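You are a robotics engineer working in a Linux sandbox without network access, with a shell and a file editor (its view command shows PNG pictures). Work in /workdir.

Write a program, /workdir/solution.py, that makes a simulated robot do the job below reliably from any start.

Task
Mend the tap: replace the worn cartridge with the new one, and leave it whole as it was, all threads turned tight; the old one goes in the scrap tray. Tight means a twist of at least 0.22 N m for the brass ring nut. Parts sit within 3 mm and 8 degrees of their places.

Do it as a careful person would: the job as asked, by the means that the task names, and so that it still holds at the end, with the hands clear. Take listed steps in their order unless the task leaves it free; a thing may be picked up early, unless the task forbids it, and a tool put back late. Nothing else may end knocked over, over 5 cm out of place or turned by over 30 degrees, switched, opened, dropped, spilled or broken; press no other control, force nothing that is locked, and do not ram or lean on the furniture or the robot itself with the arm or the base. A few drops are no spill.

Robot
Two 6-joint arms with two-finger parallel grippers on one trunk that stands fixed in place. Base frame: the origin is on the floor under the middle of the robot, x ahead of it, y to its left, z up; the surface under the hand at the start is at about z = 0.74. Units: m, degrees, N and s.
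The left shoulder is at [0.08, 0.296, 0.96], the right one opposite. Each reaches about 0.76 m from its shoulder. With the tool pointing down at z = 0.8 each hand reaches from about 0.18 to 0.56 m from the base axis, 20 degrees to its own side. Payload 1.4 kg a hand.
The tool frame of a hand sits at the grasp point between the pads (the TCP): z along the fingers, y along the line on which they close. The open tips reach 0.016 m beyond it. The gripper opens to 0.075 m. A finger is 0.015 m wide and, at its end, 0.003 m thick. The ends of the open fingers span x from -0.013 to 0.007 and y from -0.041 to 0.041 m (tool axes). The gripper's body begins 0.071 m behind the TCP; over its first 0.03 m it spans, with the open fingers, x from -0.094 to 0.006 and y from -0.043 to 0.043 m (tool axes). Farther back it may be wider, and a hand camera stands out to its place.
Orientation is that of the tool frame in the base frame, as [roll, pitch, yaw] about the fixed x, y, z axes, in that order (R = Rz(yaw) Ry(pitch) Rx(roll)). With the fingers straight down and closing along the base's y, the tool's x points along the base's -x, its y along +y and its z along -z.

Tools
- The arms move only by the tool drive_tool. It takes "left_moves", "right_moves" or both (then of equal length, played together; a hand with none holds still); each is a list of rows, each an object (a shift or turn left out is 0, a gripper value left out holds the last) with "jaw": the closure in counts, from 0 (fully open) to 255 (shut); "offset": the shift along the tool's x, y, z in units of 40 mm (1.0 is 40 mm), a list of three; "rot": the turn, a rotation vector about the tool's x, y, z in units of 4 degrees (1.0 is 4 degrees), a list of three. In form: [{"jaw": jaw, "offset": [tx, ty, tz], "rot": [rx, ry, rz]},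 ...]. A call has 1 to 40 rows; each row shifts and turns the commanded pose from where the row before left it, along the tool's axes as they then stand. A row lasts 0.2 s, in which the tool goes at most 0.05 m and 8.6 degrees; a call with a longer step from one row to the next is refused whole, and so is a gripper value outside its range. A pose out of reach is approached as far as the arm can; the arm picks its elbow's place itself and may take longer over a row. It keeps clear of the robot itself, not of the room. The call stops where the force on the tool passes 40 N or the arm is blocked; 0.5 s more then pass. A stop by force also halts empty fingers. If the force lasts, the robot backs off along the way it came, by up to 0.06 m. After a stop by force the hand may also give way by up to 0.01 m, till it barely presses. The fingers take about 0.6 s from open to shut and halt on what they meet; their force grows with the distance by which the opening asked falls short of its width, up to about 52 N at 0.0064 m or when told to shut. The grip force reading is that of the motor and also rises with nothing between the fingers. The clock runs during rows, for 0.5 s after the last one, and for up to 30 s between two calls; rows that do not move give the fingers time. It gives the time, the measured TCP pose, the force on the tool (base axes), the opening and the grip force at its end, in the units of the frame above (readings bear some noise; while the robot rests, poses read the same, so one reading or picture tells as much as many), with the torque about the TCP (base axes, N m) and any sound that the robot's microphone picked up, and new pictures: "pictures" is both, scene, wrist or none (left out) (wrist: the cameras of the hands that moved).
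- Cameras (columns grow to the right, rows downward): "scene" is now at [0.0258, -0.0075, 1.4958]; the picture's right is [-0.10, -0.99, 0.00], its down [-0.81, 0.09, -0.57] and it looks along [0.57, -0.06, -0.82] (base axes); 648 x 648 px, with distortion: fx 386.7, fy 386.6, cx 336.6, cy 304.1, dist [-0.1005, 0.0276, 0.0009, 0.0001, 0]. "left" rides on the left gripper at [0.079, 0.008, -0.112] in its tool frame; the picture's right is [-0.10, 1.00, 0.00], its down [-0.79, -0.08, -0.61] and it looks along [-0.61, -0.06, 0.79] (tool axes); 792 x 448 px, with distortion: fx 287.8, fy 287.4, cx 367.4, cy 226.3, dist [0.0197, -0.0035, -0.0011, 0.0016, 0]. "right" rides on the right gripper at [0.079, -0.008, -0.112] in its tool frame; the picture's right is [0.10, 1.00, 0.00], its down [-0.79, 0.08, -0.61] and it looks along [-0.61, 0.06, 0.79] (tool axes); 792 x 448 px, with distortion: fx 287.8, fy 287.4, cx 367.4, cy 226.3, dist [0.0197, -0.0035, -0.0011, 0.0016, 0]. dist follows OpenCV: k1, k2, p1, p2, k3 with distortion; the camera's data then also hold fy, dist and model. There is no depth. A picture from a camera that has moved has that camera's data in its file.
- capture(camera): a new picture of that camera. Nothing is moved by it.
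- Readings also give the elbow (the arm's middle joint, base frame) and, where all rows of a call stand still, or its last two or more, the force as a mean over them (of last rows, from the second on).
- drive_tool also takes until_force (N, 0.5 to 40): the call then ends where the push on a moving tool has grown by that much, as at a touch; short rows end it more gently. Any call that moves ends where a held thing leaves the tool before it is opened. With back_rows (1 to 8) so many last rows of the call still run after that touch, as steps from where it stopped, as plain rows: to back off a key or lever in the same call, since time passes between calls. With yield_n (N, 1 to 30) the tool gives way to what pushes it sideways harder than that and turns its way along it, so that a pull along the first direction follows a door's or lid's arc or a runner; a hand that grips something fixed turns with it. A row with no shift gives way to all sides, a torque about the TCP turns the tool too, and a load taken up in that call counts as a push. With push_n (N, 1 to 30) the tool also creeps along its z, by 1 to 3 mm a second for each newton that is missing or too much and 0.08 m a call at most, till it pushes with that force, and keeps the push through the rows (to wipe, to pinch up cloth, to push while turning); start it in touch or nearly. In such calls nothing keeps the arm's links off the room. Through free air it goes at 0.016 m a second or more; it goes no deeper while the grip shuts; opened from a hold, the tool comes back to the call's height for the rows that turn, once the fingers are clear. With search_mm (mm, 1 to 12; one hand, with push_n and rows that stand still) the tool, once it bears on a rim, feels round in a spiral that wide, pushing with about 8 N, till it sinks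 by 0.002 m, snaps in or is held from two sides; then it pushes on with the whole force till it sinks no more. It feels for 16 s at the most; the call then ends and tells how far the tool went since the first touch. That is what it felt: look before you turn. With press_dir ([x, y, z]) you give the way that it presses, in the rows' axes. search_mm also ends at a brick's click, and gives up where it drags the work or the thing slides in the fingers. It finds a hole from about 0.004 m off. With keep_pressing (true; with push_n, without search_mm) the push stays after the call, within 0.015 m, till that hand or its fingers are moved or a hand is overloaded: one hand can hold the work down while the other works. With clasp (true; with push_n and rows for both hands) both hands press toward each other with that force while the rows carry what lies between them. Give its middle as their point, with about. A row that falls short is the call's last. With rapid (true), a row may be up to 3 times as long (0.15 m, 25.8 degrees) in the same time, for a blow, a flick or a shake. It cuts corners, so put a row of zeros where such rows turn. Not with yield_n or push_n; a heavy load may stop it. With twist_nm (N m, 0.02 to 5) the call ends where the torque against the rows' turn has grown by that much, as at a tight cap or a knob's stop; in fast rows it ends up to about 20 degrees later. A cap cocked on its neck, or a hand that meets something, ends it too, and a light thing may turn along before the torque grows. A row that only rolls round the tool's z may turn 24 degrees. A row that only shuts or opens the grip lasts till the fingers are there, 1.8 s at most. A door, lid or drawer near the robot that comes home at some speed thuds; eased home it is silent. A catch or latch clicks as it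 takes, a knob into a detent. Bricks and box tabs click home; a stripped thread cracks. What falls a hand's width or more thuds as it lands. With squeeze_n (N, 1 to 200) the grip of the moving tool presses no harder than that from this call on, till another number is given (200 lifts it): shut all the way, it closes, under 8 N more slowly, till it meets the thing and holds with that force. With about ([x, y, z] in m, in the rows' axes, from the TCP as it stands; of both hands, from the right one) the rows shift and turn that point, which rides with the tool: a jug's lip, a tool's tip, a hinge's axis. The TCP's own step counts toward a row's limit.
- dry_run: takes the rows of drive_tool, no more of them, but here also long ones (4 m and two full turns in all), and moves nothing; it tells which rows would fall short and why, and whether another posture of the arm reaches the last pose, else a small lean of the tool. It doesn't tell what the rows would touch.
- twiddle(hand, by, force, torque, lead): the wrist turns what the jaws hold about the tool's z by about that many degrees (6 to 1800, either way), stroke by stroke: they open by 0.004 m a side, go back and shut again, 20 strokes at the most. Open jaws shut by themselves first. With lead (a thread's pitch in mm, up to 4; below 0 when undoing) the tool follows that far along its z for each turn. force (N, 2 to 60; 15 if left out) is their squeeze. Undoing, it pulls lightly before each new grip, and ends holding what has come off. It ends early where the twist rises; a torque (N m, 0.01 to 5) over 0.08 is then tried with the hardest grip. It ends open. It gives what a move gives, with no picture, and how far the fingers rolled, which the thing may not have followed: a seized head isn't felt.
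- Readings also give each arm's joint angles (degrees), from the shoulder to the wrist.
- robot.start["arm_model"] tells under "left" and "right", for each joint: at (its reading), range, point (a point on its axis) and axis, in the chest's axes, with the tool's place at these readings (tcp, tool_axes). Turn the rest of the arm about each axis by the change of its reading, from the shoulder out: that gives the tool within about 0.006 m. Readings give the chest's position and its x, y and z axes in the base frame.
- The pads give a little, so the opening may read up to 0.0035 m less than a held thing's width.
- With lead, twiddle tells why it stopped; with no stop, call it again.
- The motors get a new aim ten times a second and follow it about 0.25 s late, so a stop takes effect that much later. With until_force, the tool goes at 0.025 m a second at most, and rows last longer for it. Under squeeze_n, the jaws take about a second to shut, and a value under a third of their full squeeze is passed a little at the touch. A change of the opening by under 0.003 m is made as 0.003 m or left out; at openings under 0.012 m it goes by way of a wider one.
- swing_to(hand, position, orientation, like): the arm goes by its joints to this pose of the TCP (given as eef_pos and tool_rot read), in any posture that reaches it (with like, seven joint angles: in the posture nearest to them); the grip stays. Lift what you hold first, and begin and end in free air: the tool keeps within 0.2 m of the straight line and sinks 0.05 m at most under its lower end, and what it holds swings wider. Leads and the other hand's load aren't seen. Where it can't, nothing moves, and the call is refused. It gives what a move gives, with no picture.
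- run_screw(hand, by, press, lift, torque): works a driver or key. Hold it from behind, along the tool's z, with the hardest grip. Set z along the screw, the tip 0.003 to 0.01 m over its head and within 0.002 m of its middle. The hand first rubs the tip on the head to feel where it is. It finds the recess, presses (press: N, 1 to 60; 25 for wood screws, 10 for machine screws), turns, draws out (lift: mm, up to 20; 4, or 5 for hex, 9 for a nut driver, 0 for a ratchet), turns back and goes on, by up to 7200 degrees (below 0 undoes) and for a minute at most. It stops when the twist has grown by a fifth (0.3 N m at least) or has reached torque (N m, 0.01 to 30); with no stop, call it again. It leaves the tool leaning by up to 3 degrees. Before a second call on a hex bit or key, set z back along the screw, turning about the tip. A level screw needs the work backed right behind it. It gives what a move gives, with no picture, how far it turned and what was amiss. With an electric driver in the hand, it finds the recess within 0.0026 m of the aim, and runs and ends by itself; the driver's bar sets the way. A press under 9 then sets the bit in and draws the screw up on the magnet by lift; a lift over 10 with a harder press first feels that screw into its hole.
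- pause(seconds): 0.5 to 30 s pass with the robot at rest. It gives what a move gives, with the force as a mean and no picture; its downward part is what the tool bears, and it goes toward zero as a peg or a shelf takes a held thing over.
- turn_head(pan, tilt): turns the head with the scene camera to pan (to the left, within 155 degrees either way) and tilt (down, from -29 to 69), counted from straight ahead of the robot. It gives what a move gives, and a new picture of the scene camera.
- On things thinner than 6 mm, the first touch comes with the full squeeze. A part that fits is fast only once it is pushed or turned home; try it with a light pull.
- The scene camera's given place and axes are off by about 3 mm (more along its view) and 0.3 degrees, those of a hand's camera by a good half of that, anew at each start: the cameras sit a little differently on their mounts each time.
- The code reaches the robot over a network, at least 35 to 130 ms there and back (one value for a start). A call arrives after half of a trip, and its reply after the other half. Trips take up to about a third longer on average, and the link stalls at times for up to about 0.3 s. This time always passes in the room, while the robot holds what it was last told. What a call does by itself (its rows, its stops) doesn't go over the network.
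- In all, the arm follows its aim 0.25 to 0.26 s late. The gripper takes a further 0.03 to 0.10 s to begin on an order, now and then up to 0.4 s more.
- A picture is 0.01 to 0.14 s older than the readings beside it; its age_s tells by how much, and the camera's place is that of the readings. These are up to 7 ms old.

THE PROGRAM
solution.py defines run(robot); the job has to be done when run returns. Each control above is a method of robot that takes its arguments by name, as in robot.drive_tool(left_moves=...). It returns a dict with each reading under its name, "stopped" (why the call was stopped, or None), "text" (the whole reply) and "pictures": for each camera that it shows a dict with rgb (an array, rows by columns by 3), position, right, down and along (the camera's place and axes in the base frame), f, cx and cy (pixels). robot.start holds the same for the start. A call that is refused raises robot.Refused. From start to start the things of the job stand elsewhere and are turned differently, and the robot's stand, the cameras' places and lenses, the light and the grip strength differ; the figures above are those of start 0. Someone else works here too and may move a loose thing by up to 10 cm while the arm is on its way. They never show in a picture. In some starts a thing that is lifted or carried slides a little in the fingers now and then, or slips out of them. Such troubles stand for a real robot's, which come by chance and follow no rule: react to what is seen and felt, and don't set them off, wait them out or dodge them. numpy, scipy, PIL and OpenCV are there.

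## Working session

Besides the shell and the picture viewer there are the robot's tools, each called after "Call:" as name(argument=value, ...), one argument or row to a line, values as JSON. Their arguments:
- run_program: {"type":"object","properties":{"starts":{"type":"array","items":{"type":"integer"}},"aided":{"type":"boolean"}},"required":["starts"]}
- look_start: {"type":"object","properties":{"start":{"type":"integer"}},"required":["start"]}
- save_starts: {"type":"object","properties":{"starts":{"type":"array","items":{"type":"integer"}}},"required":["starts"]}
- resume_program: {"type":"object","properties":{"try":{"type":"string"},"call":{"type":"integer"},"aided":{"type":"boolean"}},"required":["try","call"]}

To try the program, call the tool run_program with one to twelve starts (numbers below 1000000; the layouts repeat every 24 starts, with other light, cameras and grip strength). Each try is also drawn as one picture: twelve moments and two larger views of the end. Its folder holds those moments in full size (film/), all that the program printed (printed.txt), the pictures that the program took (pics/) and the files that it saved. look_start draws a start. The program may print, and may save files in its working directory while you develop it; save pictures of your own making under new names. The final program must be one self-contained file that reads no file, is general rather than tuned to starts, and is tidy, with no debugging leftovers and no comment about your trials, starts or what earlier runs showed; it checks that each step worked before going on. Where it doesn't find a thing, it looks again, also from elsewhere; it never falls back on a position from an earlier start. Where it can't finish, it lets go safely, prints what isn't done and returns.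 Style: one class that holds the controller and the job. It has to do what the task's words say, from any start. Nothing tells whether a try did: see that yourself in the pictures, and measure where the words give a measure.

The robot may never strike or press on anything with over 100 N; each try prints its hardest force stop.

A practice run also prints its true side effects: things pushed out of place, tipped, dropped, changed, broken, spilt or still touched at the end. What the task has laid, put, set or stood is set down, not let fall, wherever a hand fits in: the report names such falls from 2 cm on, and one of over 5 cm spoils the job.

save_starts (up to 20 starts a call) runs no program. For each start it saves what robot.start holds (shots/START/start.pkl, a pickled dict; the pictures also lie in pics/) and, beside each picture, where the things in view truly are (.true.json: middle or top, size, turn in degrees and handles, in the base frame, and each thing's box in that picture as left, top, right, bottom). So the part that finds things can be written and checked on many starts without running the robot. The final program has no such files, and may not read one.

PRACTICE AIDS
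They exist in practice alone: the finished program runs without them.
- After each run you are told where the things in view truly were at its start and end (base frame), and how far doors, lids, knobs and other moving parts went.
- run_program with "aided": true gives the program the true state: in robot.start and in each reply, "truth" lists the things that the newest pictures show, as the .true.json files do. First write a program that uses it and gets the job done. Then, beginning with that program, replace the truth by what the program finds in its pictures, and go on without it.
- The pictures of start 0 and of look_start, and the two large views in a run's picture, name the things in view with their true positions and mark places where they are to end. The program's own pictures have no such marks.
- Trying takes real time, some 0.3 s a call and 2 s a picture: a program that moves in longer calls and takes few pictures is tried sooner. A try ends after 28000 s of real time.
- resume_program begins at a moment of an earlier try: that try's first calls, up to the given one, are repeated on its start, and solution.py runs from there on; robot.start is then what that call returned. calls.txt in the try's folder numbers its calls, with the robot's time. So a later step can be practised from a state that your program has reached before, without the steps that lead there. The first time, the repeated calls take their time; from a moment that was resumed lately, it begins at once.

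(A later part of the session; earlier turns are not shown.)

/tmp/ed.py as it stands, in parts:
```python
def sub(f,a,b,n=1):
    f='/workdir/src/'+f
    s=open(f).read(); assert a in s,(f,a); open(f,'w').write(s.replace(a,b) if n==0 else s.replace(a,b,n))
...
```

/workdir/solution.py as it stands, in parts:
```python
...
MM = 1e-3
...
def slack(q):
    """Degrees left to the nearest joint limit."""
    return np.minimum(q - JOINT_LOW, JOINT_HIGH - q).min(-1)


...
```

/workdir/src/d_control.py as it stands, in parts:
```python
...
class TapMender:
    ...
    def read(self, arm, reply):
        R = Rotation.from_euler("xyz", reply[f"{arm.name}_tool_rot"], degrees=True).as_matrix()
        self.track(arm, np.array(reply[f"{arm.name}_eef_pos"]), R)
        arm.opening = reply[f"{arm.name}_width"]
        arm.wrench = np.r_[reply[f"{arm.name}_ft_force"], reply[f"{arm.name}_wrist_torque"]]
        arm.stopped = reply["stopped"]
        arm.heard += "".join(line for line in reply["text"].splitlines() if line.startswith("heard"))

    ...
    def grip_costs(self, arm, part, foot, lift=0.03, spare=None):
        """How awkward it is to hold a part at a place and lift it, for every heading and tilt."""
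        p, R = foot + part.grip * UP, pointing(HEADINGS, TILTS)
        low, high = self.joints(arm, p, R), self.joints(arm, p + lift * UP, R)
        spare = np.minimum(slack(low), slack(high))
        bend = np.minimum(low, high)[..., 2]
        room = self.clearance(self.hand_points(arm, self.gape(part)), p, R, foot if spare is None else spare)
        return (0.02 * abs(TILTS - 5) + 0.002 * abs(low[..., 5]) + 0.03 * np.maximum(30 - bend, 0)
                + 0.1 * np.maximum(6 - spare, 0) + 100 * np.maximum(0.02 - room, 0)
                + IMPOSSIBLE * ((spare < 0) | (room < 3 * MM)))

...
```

```bash
cd /workdir/src; sed -n 290,560p f_job.py; cat z_dbg.py; cat mk.sh; ls; cat /tmp/t5.py
```

```text
        return tilt

    def nut_lifts(self):
        """Pull lightly at the held nut and, if it is free of its thread, lift it off."""
        arm = self.main
        p, R = self.tool(arm)
        self.push(arm, -7)
        if self.tool(arm)[0][Z] < p[Z] + 4 * MM:
            return False
        self.nut_undone = THREAD_LENGTH
        self.lift_clear(p, R)
        return True

    def unscrew(self):
        """Undo the ring nut stroke by stroke, till a light pull lifts it."""
        arm = self.main
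        low, high = self.stroke_ends()
        for _ in range(12):
            self.wind(low, high, self.grip_nut(low))
            self.nut_undone = min(self.nut_undone + self.heading(arm) - low, THREAD_LENGTH)
            if self.nut_undone > THREAD_LENGTH / 2 and self.nut_lifts():
                return
            self.release(arm, "tap")
        raise RuntimeError("the ring nut doesn't come off")

    def align(self, foot, R):
        """Bring the held part to a pose over the tap, by pictures of it and the plate together."""
        arm = self.main
        for _ in range(4):
            self.settle(arm, *self.tool_for(arm, foot, R), 0.7 * MM, tries=4)
            seen = self.look(arm)
            error = difference(*self.held_pose(arm), foot, R)
            if seen and length(error[:3] * [1, 1, 0.3]) < 0.9 * MM:
                break
        if not seen:
            raise RuntimeError(f"the {arm.part.name} can't be seen in the fingers")
        if length(error[:2]) > 4 * MM or length(error[3:5]) > 4:
            raise RuntimeError(f"this grip doesn't bring the {arm.part.name} over the tap")

    def wiggle(self, place, R):
        """Bear lightly on the held part, twist it to and fro, and lead it round a place in a spiral."""
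        arm = self.main
        foot = np.r_[place[:2], self.held_pose(arm)[0][Z]]
        u = np.linspace(0, 1, 25)[1:]
        feet = foot + apply(spin(Z, 900 * u), np.outer(np.sin(np.pi * u), [2.5 * MM, 0, 0]))
        turns = spin(Z, (6 if arm.part.period else 10) * np.sin(6 * np.pi * u)) @ R
        self.follow(arm, [self.reach(arm, *self.tool_for(arm, *pose)) for pose in zip(feet, turns)], free=False, load=4)

    def offer(self, part, depth):
        """Lower the held part onto the tap till its foot is at this height, feeling round if it stalls.

        Returns the tool's pose for the part on its seat.
        """
        arm = self.main
        foot, yaw = self.seat(part)
        if not part.period:
            costs, yaws = self.hold_costs(arm, foot + (part.clear - part.seat - 0.03) * UP)
            aside = abs(wrap(HEADINGS[:, 0] - self.stroke_ends()[1])) if part is self.nut else 0
            yaw = yaws[np.argmin(costs + 0.02 * aside)]
        self.go_over_tap(*self.tool_for(arm, self.tap.p + (part.clear + 0.015) * UP, spin(Z, yaw)))
        self.settle(arm, *self.tool_for(arm, self.tap.p + part.clear * UP, spin(Z, yaw)), 2 * MM)
        for ahead, aside, twist in ((0, 0, 0), (0, 0, 0), (1.5, 0, 4), (-1.5, 0, -4), (0, 1.5, 0), (0, -1.5, 0), (3, 0, 8), (-3, 0, -8)):
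            place = self.tap.p + spin(Z, self.heading(arm)) @ [ahead * MM, aside * MM, 0]
            R = spin(Z, yaw + twist)
            self.align(place + (part.rim + 5 * MM) * UP, R)
            for wiggles in range(3):
                if wiggles:
                    self.wiggle(place, R)
                if self.sink(arm, *self.tool_for(arm, place + depth * UP, R)):
                    return self.tool_for(arm, place + part.seat * UP, R)
            self.relax(arm)
        self.lift_clear(*self.tool_for(arm, foot, spin(Z, yaw)))
        raise RuntimeError(f"the {part.name} doesn't go on")

    def press(self):
        """Bear down harder and harder, till something snaps home."""
        arm = self.main
        for newtons in (10, 15, 19, 23, 27):
            if "snap" not in arm.heard:
                self.push(arm, newtons)

    def is_home(self, part):
        """The dome and the lever snap home; the cartridge, which doesn't, is judged by its height."""
        return "snap" in self.main.heard if part is not self.new else abs(self.height_over_seat(part)) < 4.5 * MM

    def push_on(self, part):
        """Fit the held part and press it down with the fingers that hold it."""
        arm = self.main
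        arm.heard = ""
        p, R = self.offer(part, part.seat + 8 * MM)
        part.where = "tap"
        self.sink(arm, p, R)
        self.press()
        self.release(arm, "tap")

    def press_on_top(self, part):
        """Press a part that sits on the tap home with the fingertips."""
        arm = self.main
        R = pointing(*self.cheapest(self.tap_costs(part)))
        p = self.seat(part)[0] + part.crown * UP - R @ [1.5 * MM, 0, FINGERTIP]
        self.rise(arm, OVER_TAP)
        self.go_over_tap(self.tap.p + OVER_TAP * UP, R, part.hole)
        self.servo(p + 15 * MM * UP, R)
        self.sink(arm, p - 5 * MM * UP, R)
        self.press()
        if "snap" not in arm.heard:
            self.send(arm, [], rest=15, push_n=30)
        self.relax(arm)
        self.rise(arm, OVER_TAP)
        self.send(arm, [], opening=self.gape(part))

    def tighten(self):
        """Turn the held nut on by small steps; tells whether it got tight."""
        arm = self.main
        for _ in range(12):
            self.send(arm, [arm.aim + [0, 0, 0, 0, 0, 1.2]], rest=2)
            if arm.wrench[5] > TIGHT:
                return True
        return False

    def turn_down(self, tilt):
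        """Give the held nut one stroke down its thread; tells whether it got tight."""
        arm = self.main
        start = self.heading(arm)
        self.wind(start, self.stroke_ends()[0], tilt, 7.8 if self.nut_undone > 350 else 4.5, twist_nm=0.25)
        self.nut_undone = max(self.nut_undone - (start - self.heading(arm)), 0)
        return (arm.stopped or arm.wrench[5] > 0.2) and self.tighten()

    def start_nut(self):
        """Set the held ring nut on its thread and turn it till it has caught."""
        arm, nut = self.main, self.nut
        for _ in range(3):
            self.nut_undone = THREAD_LENGTH
            p, R = self.offer(nut, nut.seat + 10 * MM)
            self.wiggle(self.tap.p, R @ arm.hold[1])
            self.sink(arm, p - 5 * MM * UP, R)
            nut.where = "tap"
            self.turn_down(-np.degrees(np.arcsin(R[Z, X])))
            if not self.nut_lifts():
                return self.release(arm, "tap")
        raise RuntimeError("the ring nut doesn't catch its thread")

    def screw_down(self):
        """Turn the ring nut down its thread till it is tight; tells whether it then sits on its seat."""
        for _ in range(10):
            tilt = self.grip_nut(self.stroke_ends()[1])
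            tight = self.turn_down(tilt)
            self.release(self.main, "tap")
            if tight:
                return self.nut_undone < 0.4 * THREAD_LENGTH and abs(self.height_over_seat(self.nut)) < 3 * MM
        return False

    # ------------------------------------------------------------ the job

    def take_off(self, part):
        if part.where == "tap":
            self.unscrew() if part is self.nut else self.pull_off(part)
        if part.where == "hand" and part is not self.worn:
            self.park(self.main, self.main)

    def scrap(self, part):
        """Stand a part in the tray, passing it to the other arm by way of the table if need be."""
        def spots():
            return self.tray.p + block((0, -0.022, 0.022), (0,), (self.tray.floor,)) @ spin(Z, self.tray.yaw).T

        def onward(arm):
            return np.min([self.grip_costs(arm, part, spot, spare=self.tray.p) for spot in spots()], axis=(0, 1))

        looked = False
        for _ in range(8):
            if part.where == "tray":
                return
            arm = next((arm for arm in self.arms if arm.part is part), None) or self.fetch(part, self.arms, onward)
            costs, yaws = map(np.array, zip(*(self.hold_costs(arm, spot, self.tray.p) for spot in spots())))
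            best = np.unravel_index(np.argmin(costs + [[0], [0.3], [0.3]]), costs.shape)
            spot, yaw = spots()[best[0]], yaws[best]
            if costs[best] > IMPOSSIBLE:
                self.park(arm, min(self.arms, key=lambda arm: onward(arm).min()))
                looked = False
            elif looked and length((self.held_pose(arm)[0] - spot)[:2]) < 0.03:
                self.set_down(arm, spot, yaw, "tray")
            else:
                self.travel(arm, self.reach(arm, *self.tool_for(arm, spot + HOVER * UP, spin(Z, yaw))))
                self.find(arm, self.tray)
                looked = True
        raise RuntimeError("the hand doesn't get over the tray")

    def put_on(self, part):
        """Fit a part and make sure that it is home; one that isn't comes off again."""
        if part.where == "table":
            facing = {self.new.name: 180, self.lever.name: 0}.get(part.name)
            self.fetch(part, [self.main], lambda arm: self.onward_to_tap(part), facing)
        if part.where == "hand":
            self.start_nut() if part is self.nut else self.push_on(part)
        if part is self.nut:
            home = self.screw_down()
        elif not (home := self.is_home(part)):
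            self.press_on_top(part)
            home = self.is_home(part)
        if not home:
            self.take_off(part)
            raise RuntimeError(f"the {part.name} didn't go home")
        self.rise(self.main, OVER_TAP)

    def recover(self):
        """After a setback: empty the hands, safely, and look for whatever was lost."""
        for arm in self.arms:
            if arm.part and arm.part.where == "tap":
                self.release(arm, "tap")
            if not arm.part:
                self.send(arm, [], opening=max(arm.opening, 58 * MM))
            self.rise(arm, OVER_TAP)
            if arm.part:
                self.park(arm, arm)
        for part in self.parts:
            if part.where == "lost":
                self.retrieve(part)

    def retrieve(self, part):
        arm = min(self.arms, key=lambda arm: length(self.tool(arm)[0] - part.p))
        self.find(arm, part)
        part.where = "table"

    def steps(self):
        """The job as a list of (name, method, arguments)."""
        steps = [("finding the things", self.survey), ("measuring the arm's errors", self.get_ready)]
        steps += [(f"taking the {part.name} off", self.take_off, part) for part in (self.lever, self.dome, self.nut, self.worn)]
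        steps += [("scrapping the worn cartridge", self.scrap, self.worn)]
        steps += [(f"fitting the {part.name}", self.put_on, part) for part in (self.new, self.nut, self.dome, self.lever)]
        return steps + [("getting the hands clear", self.withdraw)]

    def get_ready(self):
        if not self.calibrate(self.main, 3):
            raise RuntimeError("the tap doesn't show in the hand's camera")

    def withdraw(self):
        for arm in self.arms:
            self.go_home(arm)

    def attempt(self, name, method, *arguments):
        """Do one step, again after each setback; tells whether it got done."""
        for setbacks in range(PATIENCE):
            try:
                if setbacks:
                    self.recover()
                method(*arguments)
                return True
            except (RuntimeError, self.robot.Refused) as error:
                print(f"Setback while {name}: {error}")
        return False

    def mend(self):
        steps = self.steps()
        while steps and self.attempt(*steps[0]):
            steps.pop(0)
        if steps:
            for part in self.parts:
                part.where = "gone" if part.where == "lost" else part.where
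            self.attempt("letting go", self.recover)
            self.attempt("getting the hands clear", self.withdraw)
            print("Not done: " + "; ".join(step[0] for step in steps[:-1] or steps))
        else:
            print("The tap is mended.")


def run(robot):
    TapMender(robot).mend()


# ======== development wrapper ========
import pickle, time, traceback, os, builtins, copy
np.set_printoptions(precision=1, suppress=True, linewidth=220)
_log = open('log.txt', 'w')
def log(*a):
    s=' '.join(map(str,a))
    import re
    s=re.sub(r' +',' ',s).replace('[ ','[').replace(' ]',']')
    _log.write('  '*D.depth+s+'\n'); _log.flush()
D = Record(depth=0, calls=0, t=0, truth=[], pics=0, looks=[], job=None, fits=[], moves=[])
class Proxy:
    def __init__(s, r): s.r=r; s.start=r.start
    def __getattr__(s, n):
        f=getattr(s.r,n)
        if not callable(f) or isinstance(f,type): return f
        def g(**k):
            o=f(**k); D.calls+=1; D.t=o.get('time_s',D.t)
            if o.get('pictures'): D.truth=o.get('truth',[]); D.pics+=1
            ex=[l for l in o['text'].split('\n') if l and not l.startswith(('time_s','left_','right_','chest','head','taken')) and 'stops so far' not in l and 'joints allow' not in l]
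            if ex: log('!!',D.calls,[e[:150] for e in ex])
            return o
        return g
TN={'lever':'tap lever','dome':'chrome dome','ring nut':'brass ring nut','worn cartridge':'worn cartridge','new cartridge':'new cartridge','scrap tray':'scrap tray','tap':'chrome dome'}
def truth(item):
    L=[t for t in D.truth if t['name']==TN.get(item.name) and 'centre' in t]
    if not L: return None
    t=L[0]; p=np.array(t['centre']); yaw=t['yaw']; p[2]=t['foot_top_z'][0]
    if item.name=='lever': p=p-spin(Z,yaw)@[0.0325,0,0]
    if 'cartridge' in item.name: yaw-=90; p=p-spin(Z,yaw)@[0.001,0,0]
    if item.name=='tap': p[2]=TABLE
    return p,yaw,t.get('tilt')
def cmp(item,p,R):
    t=truth(item)
    if t is None: return ''
    off=getattr(D,'off',np.zeros(3))
    return f'ERR {(p-off-t[0])*1e3} yaw {wrap(bearing(R[:,0])-t[1]) if item.period else 0:.1f} tilt {np.degrees(np.arccos(min(R[2,2],1))):.1f}/{t[2]}'
def state(job,arm):
    p,R=job.tool(arm); o=job.tap.p if job.tap.p is not None else 0
    lead=np.degrees(job.jacobian(arm).T@-arm.wrench/STIFFNESS)
    return f'#{D.calls} t{D.t} {arm.name[0]} p{(p-o)*1e3} h{job.heading(arm):.0f} tl{-np.degrees(np.arcsin(R[2,0])):.1f},{np.degrees(np.arcsin(R[2,1])):.1f} w{arm.opening*1e3:.1f} F{arm.wrench[:3]} Tz{arm.wrench[5]:.2f} lead{arm.aim-arm.motor}'
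def nm(a): return a.name if isinstance(a,Record) and hasattr(a,'name') else (f'{a:.3g}' if isinstance(a,float) else '' if isinstance(a,(np.ndarray,Record)) or callable(a) or isinstance(a,list) else str(a))
_fit=fit
def fit(*a,**k):
    r=_fit(*a,**k); D.fits.append(r); return r
def hook(name,enter):
    f=getattr(TapMender,name)
    def g(self,*a,**k):
        head=name+'('+','.join(x for x in map(nm,a) if x)+')'
        if name in ('take_off','scrap','put_on','recover') and D.depth==0:
            pickle.dump(({k:v for k,v in self.__dict__.items() if k!='robot' and not callable(v)},getattr(D,'off',0)),open(f'state_{D.calls}.pkl','wb'))
        if enter: log('>',head,f'#{D.calls} t{D.t}'); D.depth+=1
        arm=next((x for x in a if isinstance(x,Record) and hasattr(x,'aim')),self.main)
        if name.startswith('sight_') and name!='sight_spout':
            D.fits=[]; item=a[1] if name=='sight_thing' else None
            if name=='sight_thing' and len(a)<5: arm=None
            D.looks.append(dict(kind=name,pic=D.pics,arm=copy.deepcopy(arm),item=copy.deepcopy(item),tap=copy.deepcopy(self.tap),truth=D.truth,args=a[2:4] if item else None,off=getattr(D,'off',0)))
        try: r=f(self,*a,**k)
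        finally:
            if enter: D.depth-=1
        fs=[(x.hits,round(float(x.share),2)) for x in D.fits]
        if name=='sight_tap': log(head,'pic',D.pics,r,fs,'x',D.fits[-1].x*[1e3,1e3,1e3,1,1,1],'p',(self.tool(arm)[0]-self.tap.p)*1e3, *(['off',arm.errors[OFFSETS],'t',arm.errors[SHIFT]*1e3,'m',arm.errors[MOUNT]*[1e3,1e3,1e3,1,1,1]] if D.pics%10==0 or D.pics<6 else []))
        elif name=='sight_thing':
            it=a[1]
            if it.name=='tap' and r and truth(it): D.off=it.p-truth(it)[0]
            log(head,'pic',D.pics,r,fs,*([(it.p-self.tap.p)*1e3,f'{it.yaw:.0f}',cmp(it,it.p,spin(Z,it.yaw))] if r else []))
        elif name=='sight_held':
            D.held=arm if r else None
            log(head,'pic',D.pics,r,fs,'hold',arm.hold[0]*1e3,'x',D.fits[-1].x*[1e3,1e3,1e3,1,1,1],cmp(arm.part,*self.held_pose(arm)))
        elif name=='look':
            if arm.part: log(' held at',(self.held_pose(arm)[0]-self.tap.p)*1e3,cmp(arm.part,*self.held_pose(arm)))
        elif not enter: log(head,'' if r is None else f'{r*1e3:.1f} {fs}' if name=='height_over_seat' else r,state(self,arm))
        return r
    setattr(TapMender,name,g)
for n in ('take_off','scrap','put_on','pick','park','offer','align','set_down','find','calibrate','recover','press_on_top'): hook(n,True)
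for n in ('travel','settle','sink','push','grasp','release','wind','rise','sight_tap','sight_thing','sight_held','look','is_bare','tighten','wiggle','height_over_seat'): hook(n,False)
_send=TapMender.send
def send(self,arm,aims,*a,**k):
    q0=arm.motor; n=len(aims)
    try: _send(self,arm,aims,*a,**k)
    finally: D.moves.append((D.calls,arm.name,q0,arm.motor,arm.aim,arm.wrench,n,bool(arm.stopped),arm.part.name if arm.part else None))
TapMender.send=send
def print(*a):
    log('PRINT',*a); builtins.print(f'#{D.calls}',*a)
RESUME=None
def run(robot):
    if RESUME:
        job=TapMender.__new__(TapMender); job.__dict__,D.off=pickle.load(open(RESUME[0],'rb')); job.robot=Proxy(robot); D.calls=int(RESUME[0].split('_')[-1][:-4])
        job.robot.start=dict(pickle.load(open('/workdir/shots/%d/start.pkl'%RESUME[2],'rb')))
        fresh=TapMender(job.robot)
        for k,v in fresh.__dict__.items(): job.__dict__.setdefault(k,v)
        for a,b in zip([job.tap,job.tray,*job.parts],[fresh.tap,fresh.tray,*fresh.parts]): a.__dict__.update({k:v for k,v in b.__dict__.items() if k not in ('p','yaw','where')})
        steps=job.steps; job.steps=lambda: steps()[2+RESUME[1]:]
        if len(RESUME)>3: job.recover()
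    else: job=TapMender(Proxy(robot))
    try: job.mend()
    except Exception: log(traceback.format_exc()); print('FAILED',traceback.format_exc()[-300:])
    pickle.dump((D.looks,D.moves),open('looks.pkl','wb'))
#!/bin/bash
# mk.sh [final | statefile step layout]
cd /workdir/src
if [ "$1" = final ]; then cat [a-f]_*.py > ../solution.py
else cat [a-f]_*.py z_dbg.py > ../solution.py
  [ -n "$1" ] && sed -i "s#^RESUME=None#RESUME=('/workdir/runs/$1',$2,$3)#" ../solution.py
fi
python3 -m py_compile ../solution.py
a_geom.py
b_shapes.py
c_vision.py
d_control.py
e_look.py
f_job.py
lg
lib.py
mk.sh
pv
z_dbg.py
exec(open('/workdir/src/lib.py').read())
exec(''.join(open(f'/workdir/src/{f}.py').read() for f in ('d_control','e_look','f_job')))
ims=[]
for i in range(24):
    o=pickle.load(open(glob.glob(f'/workdir/runs/02[01]_start{i}/survey.pkl')[0],'rb'))
    rb=Record(start=pickle.load(open(f'/workdir/shots/{i}/start.pkl','rb')),turn_head=lambda **k:o)
    J=TapMender(rb)
    for a in J.arms: a.q=a.motor=HOME*[a.side,1,1,1,1,1]
    t0=time.time(); J.survey(); a=J.main
    out=[i,a.name,f'{wrap(J.tap.yaw):.0f}',len(J.spots),np.unique(J.clutter.top).round(2),f'{time.time()-t0:.1f}s']
    for p in J.parts:
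        c=J.tap_costs(p); out+=[p.name[:4],'%d,%d'%J.cheapest(c),f'{c.min():.1f}']
    for b in J.arms:
        c=J.grip_costs(b,J.new,J.new.p); out+=['| new','%d,%d'%J.cheapest(c),f'{c.min():.1f}']
        c=J.grip_costs(b,J.worn,J.tray.p+0.004*UP); out+=['tray','%d,%d'%J.cheapest(c),f'{c.min():.1f}']
    print(*out)
    if i in (0,5,9,15,8,19):
        v=next(J.scene_views()); im=draw(v,[],size=490); z=490/648
        for u in project(v,J.spots): cv2.circle(im,tuple((u*z).astype(int)),0,(255,255,255))
        G=table_grid(J.tap.p,0.8,CELL)
        for u in project(v,G[J.clutter.aside==0]): cv2.circle(im,tuple((u*z).astype(int)),0,(255,0,255))
        ims.append(im)
sheet(ims,3)
```

```bash
cd /workdir/src; python3 - <<'E'
exec(open('/tmp/ed.py').read())
sub('d_control.py',"        spare = np.minimum(slack(low), slack(high))\n","        margin = np.minimum(slack(low), slack(high))\n")
sub('d_control.py',"0.1 * np.maximum(6 - spare, 0)","0.1 * np.maximum(6 - margin, 0)")
sub('d_control.py',"((spare < 0) | (room < 3 * MM))","((margin < 0) | (room < 3 * MM))")
E
cat /tmp/ed.py; python3 /tmp/t5.py; ./mk.sh; python3 -m pyflakes ../solution.py 2>&1 | head
```

```text
def sub(f,a,b,n=1):
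    f='/workdir/src/'+f
    s=open(f).read(); assert a in s,(f,a); open(f,'w').write(s.replace(a,b) if n==0 else s.replace(a,b,n))
def redef(f,name,text):
    """replace a method or function by name"""
    import re
    f='/workdir/src/'+f
    s=open(f).read()
    m=re.search(r'^( *)def '+name+r'\(',s,re.M); assert m,(f,name)
    ind=m.group(1); i=m.start()
    m2=re.compile(r'\n+(?=^ {0,%d}\S)'%len(ind),re.M).search(s,m.end())
    j=m2.start() if m2 else len(s.rstrip('\n'))
    s=s[:i]+text.strip('\n')+s[j:] if text.strip() else s[:i].rstrip('\n')+s[j:]
    open(f,'w').write(s)
0 left -90 2079 [0.1  0.11 0.3 ] 0.6s leve -90,5 0.1 dome -30,5 0.0 ring -30,5 0.5 worn -10,5 0.0 new  0,5 0.0 | new -10,30 0.6 tray -50,5 13.5 | new 70,50 1.0 tray 0,5 0.0
1 left -90 1948 [0.08 0.11 0.37] 0.5s leve -90,5 0.1 dome -30,5 0.0 ring -30,5 0.5 worn -10,5 0.0 new  0,5 0.0 | new -50,20 0.3 tray -40,50 1.2 | new 30,5 0.0 tray 120,5 0.2
2 left -91 2069 [0.09 0.1  0.34] 0.5s leve -100,-5 0.6 dome 30,10 0.2 ring 30,10 0.7 worn 0,10 0.1 new  0,10 0.1 | new -50,25 0.4 tray -50,5 13.5 | new 30,5 0.0 tray 0,5 0.0
3 left -90 1888 [0.1  0.36] 0.5s leve -90,5 0.2 dome -30,5 0.0 ring -30,5 0.5 worn -10,5 0.0 new  0,5 0.0 | new -30,50 0.9 tray -60,50 1.4 | new 0,45 0.8 tray 0,5 0.0
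4 left -90 1874 [0.09 0.1  0.4 ] 0.6s leve -90,5 0.2 dome -30,5 0.1 ring 30,5 0.5 worn 0,5 0.0 new  0,5 0.0 | new -40,30 0.5 tray -30,5 0.0 | new 20,5 0.0 tray 40,15 0.2
5 left -90 1942 [0.1  0.11 0.34] 0.5s leve -90,5 0.2 dome -30,5 0.0 ring -30,5 0.5 worn -10,5 0.0 new  0,5 0.0 | new -70,40 0.8 tray -50,5 13.5 | new 100,5 13.6 tray 10,10 0.1
6 left -90 1996 [0.1  0.1  0.31] 0.5s leve -90,5 0.2 dome -30,5 0.1 ring -30,5 0.5 worn 0,5 0.0 new  0,5 0.0 | new -10,5 0.0 tray -50,30 0.5 | new 60,35 0.6 tray 20,5 0.0
7 left -90 2139 [0.09 0.1  0.28] 0.5s leve -90,5 0.2 dome 40,5 0.1 ring 30,5 0.5 worn 10,5 0.0 new  0,5 0.0 | new 0,5 0.7 tray -50,40 0.7 | new 0,-5 14.0 tray 10,5 0.0
8 left -90 2173 [0.11 0.11 0.25] 0.5s leve -90,5 0.2 dome -30,5 0.0 ring -30,5 0.5 worn -10,5 0.0 new  0,5 0.0 | new -30,45 0.8 tray -40,5 13.5 | new 30,35 0.6 tray 10,20 0.3
9 right -135 1251 [0.05 0.33] 0.5s leve -100,5 0.8 dome 10,10 0.1 ring 70,5 0.6 worn 10,5 0.0 new  -40,5 0.2 | new -50,5 13.5 tray 170,5 13.7 | new -20,5 0.0 tray -10,40 0.7
10 left -90 1802 [0.1  0.1  0.38] 0.5s leve -90,5 0.2 dome -30,5 0.0 ring -30,5 0.5 worn -10,5 0.0 new  0,5 0.0 | new -40,15 0.2 tray -40,5 13.5 | new 30,10 0.1 tray 0,25 0.5
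11 left -90 1921 [0.09 0.11 0.35] 0.4s leve -90,5 0.2 dome 40,5 0.1 ring 30,5 0.4 worn 10,5 0.0 new  0,5 0.0 | new -30,20 0.4 tray -50,5 0.0 | new 30,20 0.3 tray 50,5 0.0
12 left -90 2056 [0.1  0.31] 0.5s leve -90,5 0.2 dome -30,5 0.1 ring 30,5 0.5 worn 0,5 0.0 new  0,5 0.0 | new -30,15 0.2 tray -40,45 0.8 | new 40,15 0.2 tray 20,10 0.2
13 left -90 2120 [0.09 0.1  0.25] 0.5s leve -90,5 0.2 dome 30,5 0.1 ring 30,5 0.4 worn 10,5 0.0 new  0,5 0.0 | new -30,5 0.0 tray -30,40 0.7 | new 40,25 0.4 tray 30,25 0.4
14 left -90 2012 [0.1  0.1  0.29] 0.5s leve -90,5 0.1 dome -30,5 0.0 ring -30,5 0.5 worn -10,5 0.0 new  0,5 0.0 | new -30,35 0.6 tray -40,5 13.5 | new 30,20 0.3 tray 10,20 0.4
15 left -45 1587 [0.08 0.09 0.29] 0.5s leve -40,5 0.3 dome 80,5 0.1 ring 80,5 0.5 worn 50,5 0.0 new  50,5 0.1 | new 40,-5 1.8 tray -20,20 0.3 | new 50,-5 15.3 tray 30,50 1.0
16 left -90 2130 [0.1  0.11 0.25] 0.5s leve -90,5 0.2 dome -30,5 0.0 ring -30,5 0.5 worn -10,5 0.0 new  0,5 0.0 | new -50,40 0.7 tray -60,5 13.5 | new 30,5 0.0 tray 0,5 0.0
17 left -90 1989 [0.1  0.11 0.37] 0.5s leve -90,5 0.2 dome -30,5 0.0 ring -30,5 0.5 worn -10,5 0.0 new  0,5 0.0 | new -10,40 12.5 tray -50,5 13.5 | new -10,40 12.7 tray 0,15 0.2
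18 left -90 2079 [0.1  0.11 0.32] 0.5s leve -90,5 0.2 dome 40,5 0.1 ring 30,5 0.4 worn 10,5 0.0 new  0,5 0.0 | new -30,20 0.3 tray -50,10 0.1 | new 40,30 0.5 tray 30,5 0.0
19 left -90 1911 [0.1  0.1  0.34] 0.5s leve -90,5 0.2 dome -30,5 0.0 ring -30,5 0.5 worn -10,5 0.0 new  0,5 0.0 | new -30,20 0.3 tray -40,5 13.5 | new 60,35 1.4 tray 10,25 0.4
20 left -91 2167 [0.1  0.1  0.25] 0.5s leve -90,5 0.2 dome -30,5 0.0 ring -30,5 0.5 worn -10,5 0.0 new  0,5 0.0 | new -20,30 0.5 tray -50,5 0.0 | new 50,25 0.4 tray 50,5 0.0
21 left -90 2079 [0.1  0.1  0.27] 0.5s leve -90,5 0.2 dome -30,5 0.0 ring -30,5 0.5 worn -10,5 0.0 new  0,5 0.0 | new -130,5 0.2 tray -50,25 0.4 | new 80,20 0.4 tray 20,5 0.0
22 left -90 2003 [0.09 0.1  0.33] 0.5s leve -80,10 0.5 dome -30,10 0.1 ring -30,10 0.7 worn -60,5 0.1 new  0,10 0.1 | new 0,40 0.7 tray -50,45 0.8 | new 0,40 0.8 tray 10,5 0.0
23 left -90 2003 [0.1  0.1  0.32] 0.5s leve -90,5 0.2 dome -30,5 0.0 ring -30,5 0.5 worn -10,5 0.0 new  0,5 0.0 | new -50,20 0.3 tray -50,50 13.3 | new 30,5 0.0 tray 20,15 0.2
python3.13: No module named pyflakes
```

Call:
run_program(
  starts=[15],
  aided=true,
)

```text
start 15: the program ran to its end; ended at 596 s after 429 calls; force stops 0; side effects: none; picture: runs/032_start15/film.png
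truly, at the start (base frame, m): new cartridge middle [0.386, 0.489, 0.773], turned 79.0 degrees; chrome dome middle [0.276, 0.559, 0.832], turned -45.0 degrees; tap lever middle [0.299, 0.536, 0.871], turned -45.0 degrees; scrap tray top [0.58, 0.129, 0.744], turned -53.0 degrees; 60 mm tile wedge middle [0.576, -0.004, 0.746], turned -54.0 degrees
truly, at the end (base frame, m): new cartridge middle [0.275, 0.557, 0.838], turned -45.0 degrees; brass ring nut middle [0.276, 0.559, 0.83], turned 4.0 degrees; chrome dome middle [0.276, 0.559, 0.832], turned -73.0 degrees; tap lever middle [0.298, 0.535, 0.871], turned -46.0 degrees; worn cartridge middle [0.571, 0.144, 0.777], turned -115.0 degrees; scrap tray top [0.58, 0.129, 0.744], turned -53.0 degrees
#429 The tap is mended.
```

View /workdir/runs/032_start15/film.png

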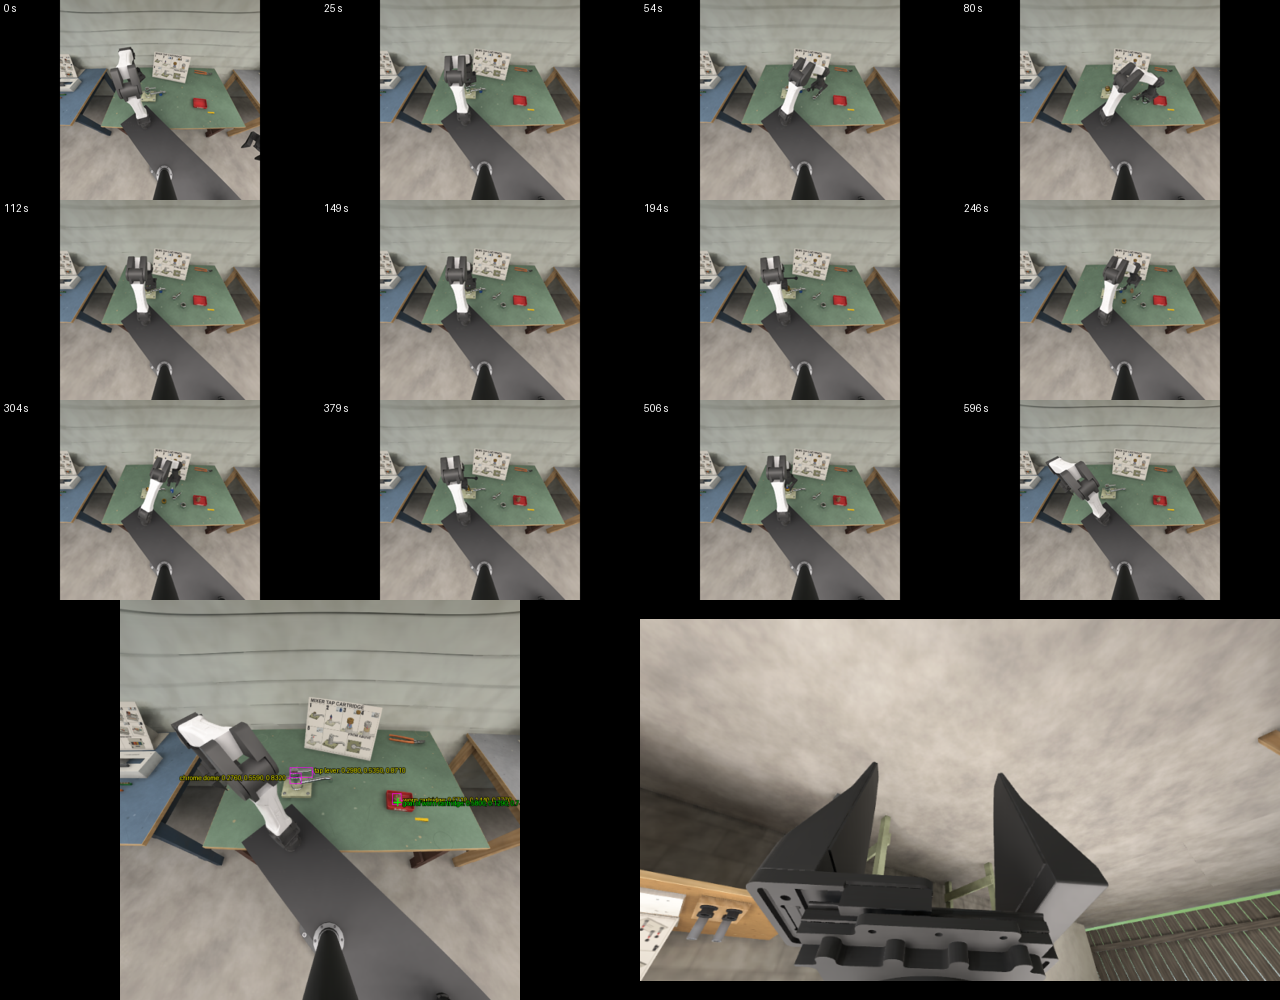

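```bash
cd /workdir; cat src/lg; grep -c . runs/032_start15/log.txt; grep -E "^ ?>|PRINT|!!" runs/032_start15/log.txt | cut -c1-200 | head -60
```

```text
#!/bin/bash
# lg run [from-pattern] [n] 
sed 's/ lead\[.*//; s/ off \[.*//' /workdir/runs/$1/log.txt | sed -n "/${2:-.}/,\$p" | grep -Ev "${4:-^NOTHING}" | cut -c1-175 | head -${3:-1000}
393
> calibrate(left,3) #3 t8.9
> take_off(lever) #9 t19.2
  !! 22 ['heard: pop']
> take_off(dome) #39 t53.6
  !! 58 ['heard: pop']
> take_off(ring nut) #73 t89.5
> take_off(worn cartridge) #131 t211.4
> scrap(worn cartridge) #148 t228.0
> put_on(new cartridge) #181 t263.2
> put_on(ring nut) #250 t336.9
  !! 336 ['stopped in row 36 (left hand): the torque grew by the amount asked; the commanded pose is now the measured one']
> put_on(dome) #345 t507.4
  !! 390 ['heard: snap']
> put_on(lever) #393 t556.6
  !! 425 ['heard: snap']
PRINT The tap is mended.
```

Call:
run_program(
  starts=[17,7,9,2,5,22],
  aided=true,
)

```text
start 17: the program ran to its end; ended at 992 s after 648 calls; force stops 0; side effects: none; picture: runs/033_start17/film.png
truly, at the start (base frame, m): new cartridge middle [0.459, 0.117, 0.773], turned 130.0 degrees; chrome dome middle [0.49, 0.25, 0.832], turned -90.0 degrees; tap lever middle [0.49, 0.218, 0.871], turned -90.0 degrees; scrap tray top [0.577, -0.311, 0.744], turned -61.0 degrees; 60 mm tile wedge middle [0.305, -0.36, 0.746], turned -99.0 degrees; scrap tray middle [0.577, -0.311, 0.755], turned -61.0 degrees
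truly, at the end (base frame, m): new cartridge middle [0.489, 0.25, 0.838], turned -90.0 degrees; chrome dome middle [0.49, 0.25, 0.832], turned -78.0 degrees; tap lever middle [0.488, 0.218, 0.871], turned -93.0 degrees; worn cartridge middle [0.568, -0.29, 0.777], turned 85.0 degrees; scrap tray top [0.577, -0.311, 0.744], turned -61.0 degrees; 60 mm tile wedge middle [0.305, -0.36, 0.746], turned -99.0 degrees
#177 Setback while scrapping the worn cartridge: the worn cartridge slipped out of the fingers
#453 Setback while fitting the ring nut: the ring nut didn't go home
#648 The tap is mended.

start 7: the program ran to its end; ended at 905 s after 637 calls; force stops 0; side effects: none; picture: runs/033_start7/film.png
truly, at the start (base frame, m): new cartridge middle [0.529, 0.197, 0.773], turned 127.0 degrees; chrome dome middle [0.49, 0.35, 0.832], turned -90.0 degrees; tap lever middle [0.49, 0.318, 0.871], turned -90.0 degrees; scrap tray top [0.445, -0.191, 0.744], turned -54.0 degrees; 60 mm tile wedge middle [0.305, -0.26, 0.746], turned -99.0 degrees; scrap tray middle [0.445, -0.191, 0.755], turned -54.0 degrees
truly, at the end (base frame, m): new cartridge middle [0.488, 0.35, 0.838], turned -90.0 degrees; brass ring nut middle [0.49, 0.35, 0.83], turned 13.0 degrees; chrome dome middle [0.49, 0.35, 0.832], turned -49.0 degrees; tap lever middle [0.49, 0.318, 0.871], turned -91.0 degrees; worn cartridge middle [0.445, -0.19, 0.777], turned 142.0 degrees; scrap tray top [0.445, -0.191, 0.744], turned -54.0 degrees
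#430 Setback while fitting the ring nut: the ring nut didn't go home
#637 The tap is mended.

start 9: the program ran to its end; ended at 656 s after 506 calls; force stops 0; side effects: none; picture: runs/033_start9/film.png
truly, at the start (base frame, m): new cartridge middle [0.476, -0.414, 0.773], turned 31.0 degrees; chrome dome middle [0.523, -0.24, 0.832], turned -135.0 degrees; tap lever middle [0.5, -0.263, 0.871], turned -135.0 degrees; worn cartridge middle [0.522, -0.24, 0.838], turned -135.0 degrees; scrap tray top [0.373, -0.356, 0.744], turned 150.0 degrees; scrap tray middle [0.373, -0.356, 0.755], turned 150.0 degrees; leaflet middle [0.601, -0.613, 0.873], turned -148.0 degrees
truly, at the end (base frame, m): new cartridge middle [0.522, -0.24, 0.838], turned -135.0 degrees; chrome dome middle [0.523, -0.24, 0.832], turned 104.0 degrees; tap lever middle [0.502, -0.265, 0.871], turned -130.0 degrees; worn cartridge middle [0.345, -0.351, 0.777], turned -144.0 degrees; scrap tray top [0.373, -0.356, 0.744], turned 150.0 degrees; 60 mm tile wedge middle [-0.039, -0.541, 0.746], turned -144.0 degrees
#208 Setback while fitting the new cartridge: the new cartridge can't be seen in the fingers
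#506 The tap is mended.

start 2: the program ran to its end; ended at 848 s after 573 calls; force stops 0; side effects: none; picture: runs/033_start2/film.png
truly, at the start (base frame, m): new cartridge middle [0.45, -0.106, 0.773], turned -122.0 degrees; chrome dome middle [0.54, 0.3, 0.832], turned -90.0 degrees; tap lever middle [0.54, 0.268, 0.871], turned -90.0 degrees; scrap tray top [0.492, -0.274, 0.744], turned -99.0 degrees; 60 mm tile wedge middle [0.355, -0.31, 0.746], turned -99.0 degrees; scrap tray middle [0.492, -0.274, 0.755], turned -99.0 degrees
truly, at the end (base frame, m): new cartridge middle [0.539, 0.3, 0.838], turned -90.0 degrees; chrome dome middle [0.54, 0.3, 0.832], turned -62.0 degrees; tap lever middle [0.54, 0.268, 0.871], turned -90.0 degrees; worn cartridge middle [0.492, -0.273, 0.777], turned 149.0 degrees; scrap tray top [0.492, -0.274, 0.744], turned -99.0 degrees
#384 Setback while fitting the ring nut: the ring nut didn't go home
#573 The tap is mended.

start 5: the program ran to its end; ended at 1219 s after 767 calls; force stops 0; side effects: none; picture: runs/033_start5/film.png
truly, at the start (base frame, m): new cartridge middle [0.607, 0.148, 0.773], turned 115.0 degrees; chrome dome middle [0.49, 0.25, 0.832], turned -90.0 degrees; tap lever middle [0.49, 0.218, 0.871], turned -90.0 degrees; scrap tray top [0.56, -0.244, 0.744], turned -123.0 degrees; 60 mm tile wedge middle [0.305, -0.36, 0.746], turned -99.0 degrees; scrap tray middle [0.56, -0.244, 0.755], turned -123.0 degrees
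truly, at the end (base frame, m): new cartridge middle [0.489, 0.25, 0.838], turned -90.0 degrees; brass ring nut middle [0.49, 0.25, 0.83], turned 82.0 degrees; chrome dome middle [0.49, 0.25, 0.832], turned -21.0 degrees; tap lever middle [0.49, 0.218, 0.871], turned -89.0 degrees; worn cartridge middle [0.558, -0.266, 0.777], turned 170.0 degrees; scrap tray top [0.56, -0.244, 0.744], turned -123.0 degrees; 60 mm tile wedge middle [0.305, -0.36, 0.746], turned -99.0 degrees
#420 Setback while fitting the ring nut: the ring nut didn't go home
#550 Setback while fitting the ring nut: the ring nut didn't go home
#767 The tap is mended.

start 22: the program ran to its end; ended at 1123 s after 806 calls; force stops 0; side effects: none; picture: runs/033_start22/film.png
truly, at the start (base frame, m): new cartridge middle [0.492, 0.086, 0.773], turned 7.0 degrees; chrome dome middle [0.54, 0.25, 0.832], turned -90.0 degrees; tap lever middle [0.54, 0.218, 0.871], turned -90.0 degrees; scrap tray top [0.436, -0.231, 0.744], turned -83.0 degrees; scrap tray middle [0.436, -0.231, 0.755], turned -83.0 degrees; 60 mm tile wedge middle [0.355, -0.36, 0.746], turned -99.0 degrees
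truly, at the end (base frame, m): new cartridge middle [0.538, 0.25, 0.838], turned -90.0 degrees; brass ring nut middle [0.54, 0.25, 0.83], turned 26.0 degrees; chrome dome middle [0.54, 0.25, 0.832], turned -128.0 degrees; tap lever middle [0.54, 0.218, 0.871], turned -90.0 degrees; worn cartridge middle [0.438, -0.23, 0.777], turned -171.0 degrees; scrap tray top [0.436, -0.231, 0.744], turned -83.0 degrees
#305 Setback while fitting the ring nut: the ring nut is no longer where it was
#490 Setback while fitting the ring nut: the ring nut didn't go home
#506 Setback while fitting the ring nut: the ring nut slipped out of the fingers
#763 Setback while fitting the lever: this grip doesn't bring the lever over the tap
#806 The tap is mended.
```

```bash
cd /workdir; for s in 17 7 2 5 22; do echo == $s; grep -nE "height_over_seat\(ring|tighten|torque grew|PRINT" runs/033_start$s/log.txt | sed 's/ lead\[.*//' | cut -c1-190; done; grep -nE "height_over_seat|tighten" runs/033_start9/log.txt runs/032_start15/log.txt| sed 's/ lead\[.*//' | cut -c1-190
```

```text
== 17
167:PRINT Setback while scrapping the worn cartridge: the worn cartridge slipped out of the fingers
327:  !! 360 ['stopped in row 5 (left hand): the torque grew by the amount asked; the commanded pose is now the measured one']
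329:  tighten() False #372 t538.3 l p[-0.9 2.7 97.7] h69 tl5.2,-0.7 w45.5 F[3.5 -1.7 0.7] Tz0.09
341:  !! 385 ['stopped in row 29 (left hand): the torque grew by the amount asked; the commanded pose is now the measured one']
343:  tighten() True #390 t583.2 l p[3.2 1.1 95.6] h-15 tl5.2,-0.3 w45.2 F[-0.4 -1.6 0.6] Tz0.51
346:  height_over_seat(ring nut) inf [(95, 0.73), (22, 0.34)] #393 t585.1 l p[3. -0.3 95.3] h-15 tl5.2,-0.5 w70.3 F[-1.2 -0.5 0.1] Tz-0.05
399:PRINT Setback while fitting the ring nut: the ring nut didn't go home
459:  !! 520 ['stopped in row 7 (left hand): the torque grew by the amount asked; the commanded pose is now the measured one']
461:  tighten() False #532 t841.7 l p[0.2 4.8 96.6] h55 tl5.7,-0.4 w46.5 F[-0.2 -1.4 0.] Tz0.10
473:  !! 546 ['stopped in row 25 (left hand): the torque grew by the amount asked; the commanded pose is now the measured one']
475:  tighten() True #550 t885.4 l p[2.6 1.3 96.] h-4 tl5.3,-0.2 w45.2 F[1.9 -1.5 -0.6] Tz0.48
478:  height_over_seat(ring nut) -0.1 [(90, 0.67), (25, 0.38)] #553 t887.3 l p[2.7 0.8 96.1] h-4 tl5.4,-0.3 w70.3 F[3.7 0.2 0.8] Tz0.02
566:PRINT The tap is mended.
== 7
305:  !! 360 ['stopped in row 34 (left hand): the torque grew by the amount asked; the commanded pose is now the measured one']
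307:  tighten() True #365 t517.7 l p[2.9 -0.4 94.5] h-28 tl5.3,-0.4 w45.2 F[-0.2 -2.3 0.1] Tz0.53
310:  height_over_seat(ring nut) inf [(90, 0.74), (22, 0.34)] #368 t519.4 l p[3.2 -1.5 94.1] h-27 tl5.5,-0.7 w70.2 F[-3.8 -1.2 -0.5] Tz-0.02
363:PRINT Setback while fitting the ring nut: the ring nut didn't go home
437:  !! 515 ['stopped in row 34 (left hand): the torque grew by the amount asked; the commanded pose is now the measured one']
439:  tighten() True #519 t790.7 l p[2.2 -0.3 96.] h-31 tl5.7,-0.3 w45.5 F[0. -0.9 -0.6] Tz0.47
442:  height_over_seat(ring nut) -0.4 [(90, 0.78), (24, 0.38)] #522 t792.5 l p[2.1 -1.1 95.1] h-30 tl5.7,-0.6 w70.5 F[-0.2 0.3 0.2] Tz0.02
537:PRINT The tap is mended.
== 2
284:  !! 316 ['stopped in row 33 (left hand): the torque grew by the amount asked; the commanded pose is now the measured one']
286:  tighten() True #321 t467.8 l p[1.7 0.5 97.2] h-29 tl10.0,-0.1 w46.5 F[3.2 -0.7 2.1] Tz0.51
289:  height_over_seat(ring nut) inf [(88, 0.79), (22, 0.35)] #324 t469.5 l p[1.1 -1.2 97.] h-29 tl10.1,-0.4 w70.5 F[0. 0. 0.7] Tz0.00
342:PRINT Setback while fitting the ring nut: the ring nut didn't go home
409:  !! 464 ['stopped in row 35 (left hand): the torque grew by the amount asked; the commanded pose is now the measured one']
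411:  tighten() True #469 t741.7 l p[1.1 0.6 95.6] h-40 tl10.1,-0.3 w46.0 F[-0.8 -1. -0.5] Tz0.47
414:  height_over_seat(ring nut) -1.0 [(90, 0.87), (29, 0.46)] #472 t743.4 l p[1.2 -0.7 95.3] h-40 tl10.3,-0.4 w70.1 F[-3.1 0. -0.8] Tz-0.06
510:PRINT The tap is mended.
== 5
317:  !! 357 ['stopped in row 32 (left hand): the torque grew by the amount asked; the commanded pose is now the measured one']
319:  tighten() True #362 t537.0 l p[2.3 1.2 95.4] h-37 tl5.3,-0.4 w46.1 F[6.6 -2.5 1.5] Tz0.49
322:  height_over_seat(ring nut) inf [(89, 0.82), (22, 0.34)] #365 t538.8 l p[2.3 -0.6 94.7] h-37 tl5.3,-0.6 w70.1 F[-2.4 0.6 -0.6] Tz0.01
375:PRINT Setback while fitting the ring nut: the ring nut didn't go home
437:  !! 488 ['stopped in row 33 (left hand): the torque grew by the amount asked; the commanded pose is now the measured one']
439:  tighten() True #493 t802.4 l p[2.6 0.2 97.1] h-42 tl5.6,-0.3 w46.3 F[0.4 -0.6 -0.1] Tz0.48
442:  height_over_seat(ring nut) inf [(90, 0.87), (19, 0.29)] #496 t804.2 l p[3.9 -1.3 96.7] h-41 tl6.0,-0.3 w70.3 F[3. -0.3 0.5] Tz0.00
495:PRINT Setback while fitting the ring nut: the ring nut didn't go home
551:  !! 614 ['stopped in row 5 (left hand): the torque grew by the amount asked; the commanded pose is now the measured one']
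553:  tighten() False #626 t1050.6 l p[-0.8 2.5 95.9] h66 tl5.3,-0.7 w46.3 F[3.6 -1.4 1.2] Tz0.09
559:  !! 632 ['stopped in row 4 (left hand): the torque grew by the amount asked; the commanded pose is now the measured one']
561:  tighten() False #644 t1071.2 l p[-0.4 2.5 96.1] h71 tl5.1,-0.9 w45.4 F[5.4 -1.2 0.3] Tz0.07
573:  !! 659 ['stopped in row 22 (left hand): the torque grew by the amount asked; the commanded pose is now the measured one']
575:  tighten() True #664 t1113.6 l p[2.5 2. 95.1] h6 tl5.1,-0.2 w45.3 F[2.1 -2. -0.3] Tz0.50
578:  height_over_seat(ring nut) -0.0 [(100, 0.71), (28, 0.43)] #667 t1115.4 l p[2.5 1.3 95.6] h6 tl5.1,-0.3 w70.3 F[0.5 0. -0.4] Tz0.03
668:PRINT The tap is mended.
== 22
268:PRINT Setback while fitting the ring nut: the ring nut is no longer where it was
341:  !! 389 ['stopped in row 5 (left hand): the torque grew by the amount asked; the commanded pose is now the measured one']
343:  tighten() False #401 t547.5 l p[-0.4 2.9 96.2] h67 tl5.4,-0.9 w45.5 F[0.7 -1.3 0.2] Tz0.14
355:  !! 417 ['stopped in row 26 (left hand): the torque grew by the amount asked; the commanded pose is now the measured one']
357:  tighten() True #421 t592.2 l p[3.2 0.8 93.6] h-9 tl4.6,-0.1 w45.2 F[7.6 -1.8 0.9] Tz0.46
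360:  height_over_seat(ring nut) inf [(92, 0.69), (21, 0.32)] #424 t594.0 l p[2.6 -0.3 93.1] h-9 tl4.5,-0.4 w70.3 F[-0.2 0.2 -0.3] Tz0.01
413:PRINT Setback while fitting the ring nut: the ring nut didn't go home
430:PRINT Setback while fitting the ring nut: the ring nut slipped out of the fingers
495:  !! 580 ['stopped in row 5 (left hand): the torque grew by the amount asked; the commanded pose is now the measured one']
497:  tighten() False #592 t872.4 l p[-0.1 2.9 94.8] h67 tl5.4,-0.8 w45.5 F[3.1 -1.7 -0.2] Tz0.12
509:  !! 606 ['stopped in row 8 (left hand): the torque grew by the amount asked; the commanded pose is now the measured one']
511:  tighten() False #618 t920.2 l p[1. 3.9 96.7] h53 tl5.6,-0.8 w46.0 F[4. -1.2 0.] Tz0.15
517:  !! 624 ['stopped in row 19 (left hand): the torque grew by the amount asked; the commanded pose is now the measured one']
519:  tighten() True #630 t938.8 l p[2.8 2.4 94.3] h22 tl5.6,-0.2 w46.5 F[-0.6 -1.7 0.] Tz0.53
522:  height_over_seat(ring nut) 0.1 [(86, 0.63), (26, 0.4)] #633 t940.6 l p[3.3 0.7 94.5] h22 tl5.6,-0.3 w70.5 F[0.8 0. 0.3] Tz0.01
636:PRINT Setback while fitting the lever: this grip doesn't bring the lever over the tap
682:PRINT The tap is mended.
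runs/033_start9/log.txt:263:  height_over_seat(new cartridge) -2.3 [(91, 0.69), (39, 0.72)] #306 t381.6 r p[0.5 -0.2 104.3] h-36 tl5.7,0.2 w57.6 F[1.3 0.3 0.2] Tz0.02
runs/033_start9/log.txt:333:  tighten() True #404 t553.8 r p[2.3 0.3 96.4] h-27 tl5.2,0.0 w46.5 F[0.5 -2.1 0.5] Tz0.46
runs/033_start9/log.txt:336:  height_over_seat(ring nut) -0.5 [(89, 0.71), (31, 0.48)] #407 t555.6 r p[2.9 -0.9 97.7] h-27 tl5.3,0.2 w69.5 F[-5.8 -0.8 -0.2] Tz-0.02
runs/032_start15/log.txt:229:  height_over_seat(new cartridge) -1.1 [(94, 0.64), (47, 0.81)] #249 t335.4 l p[1.8 -0.7 103.3] h47 tl6.3,0.3 w58.5 F[-2.3 -0.8 -0.6] Tz-0.05
runs/032_start15/log.txt:308:  tighten() True #341 t503.9 l p[3.3 1.7 95.6] h9 tl6.2,-0.2 w46.5 F[-1. -2.4 0.] Tz0.50
runs/032_start15/log.txt:311:  height_over_seat(ring nut) -0.2 [(83, 0.79), (36, 0.55)] #344 t505.7 l p[3.9 0.7 95.] h9 tl6.2,-0.5 w70.5 F[-0.9 0.1 0.8] Tz-0.05
```

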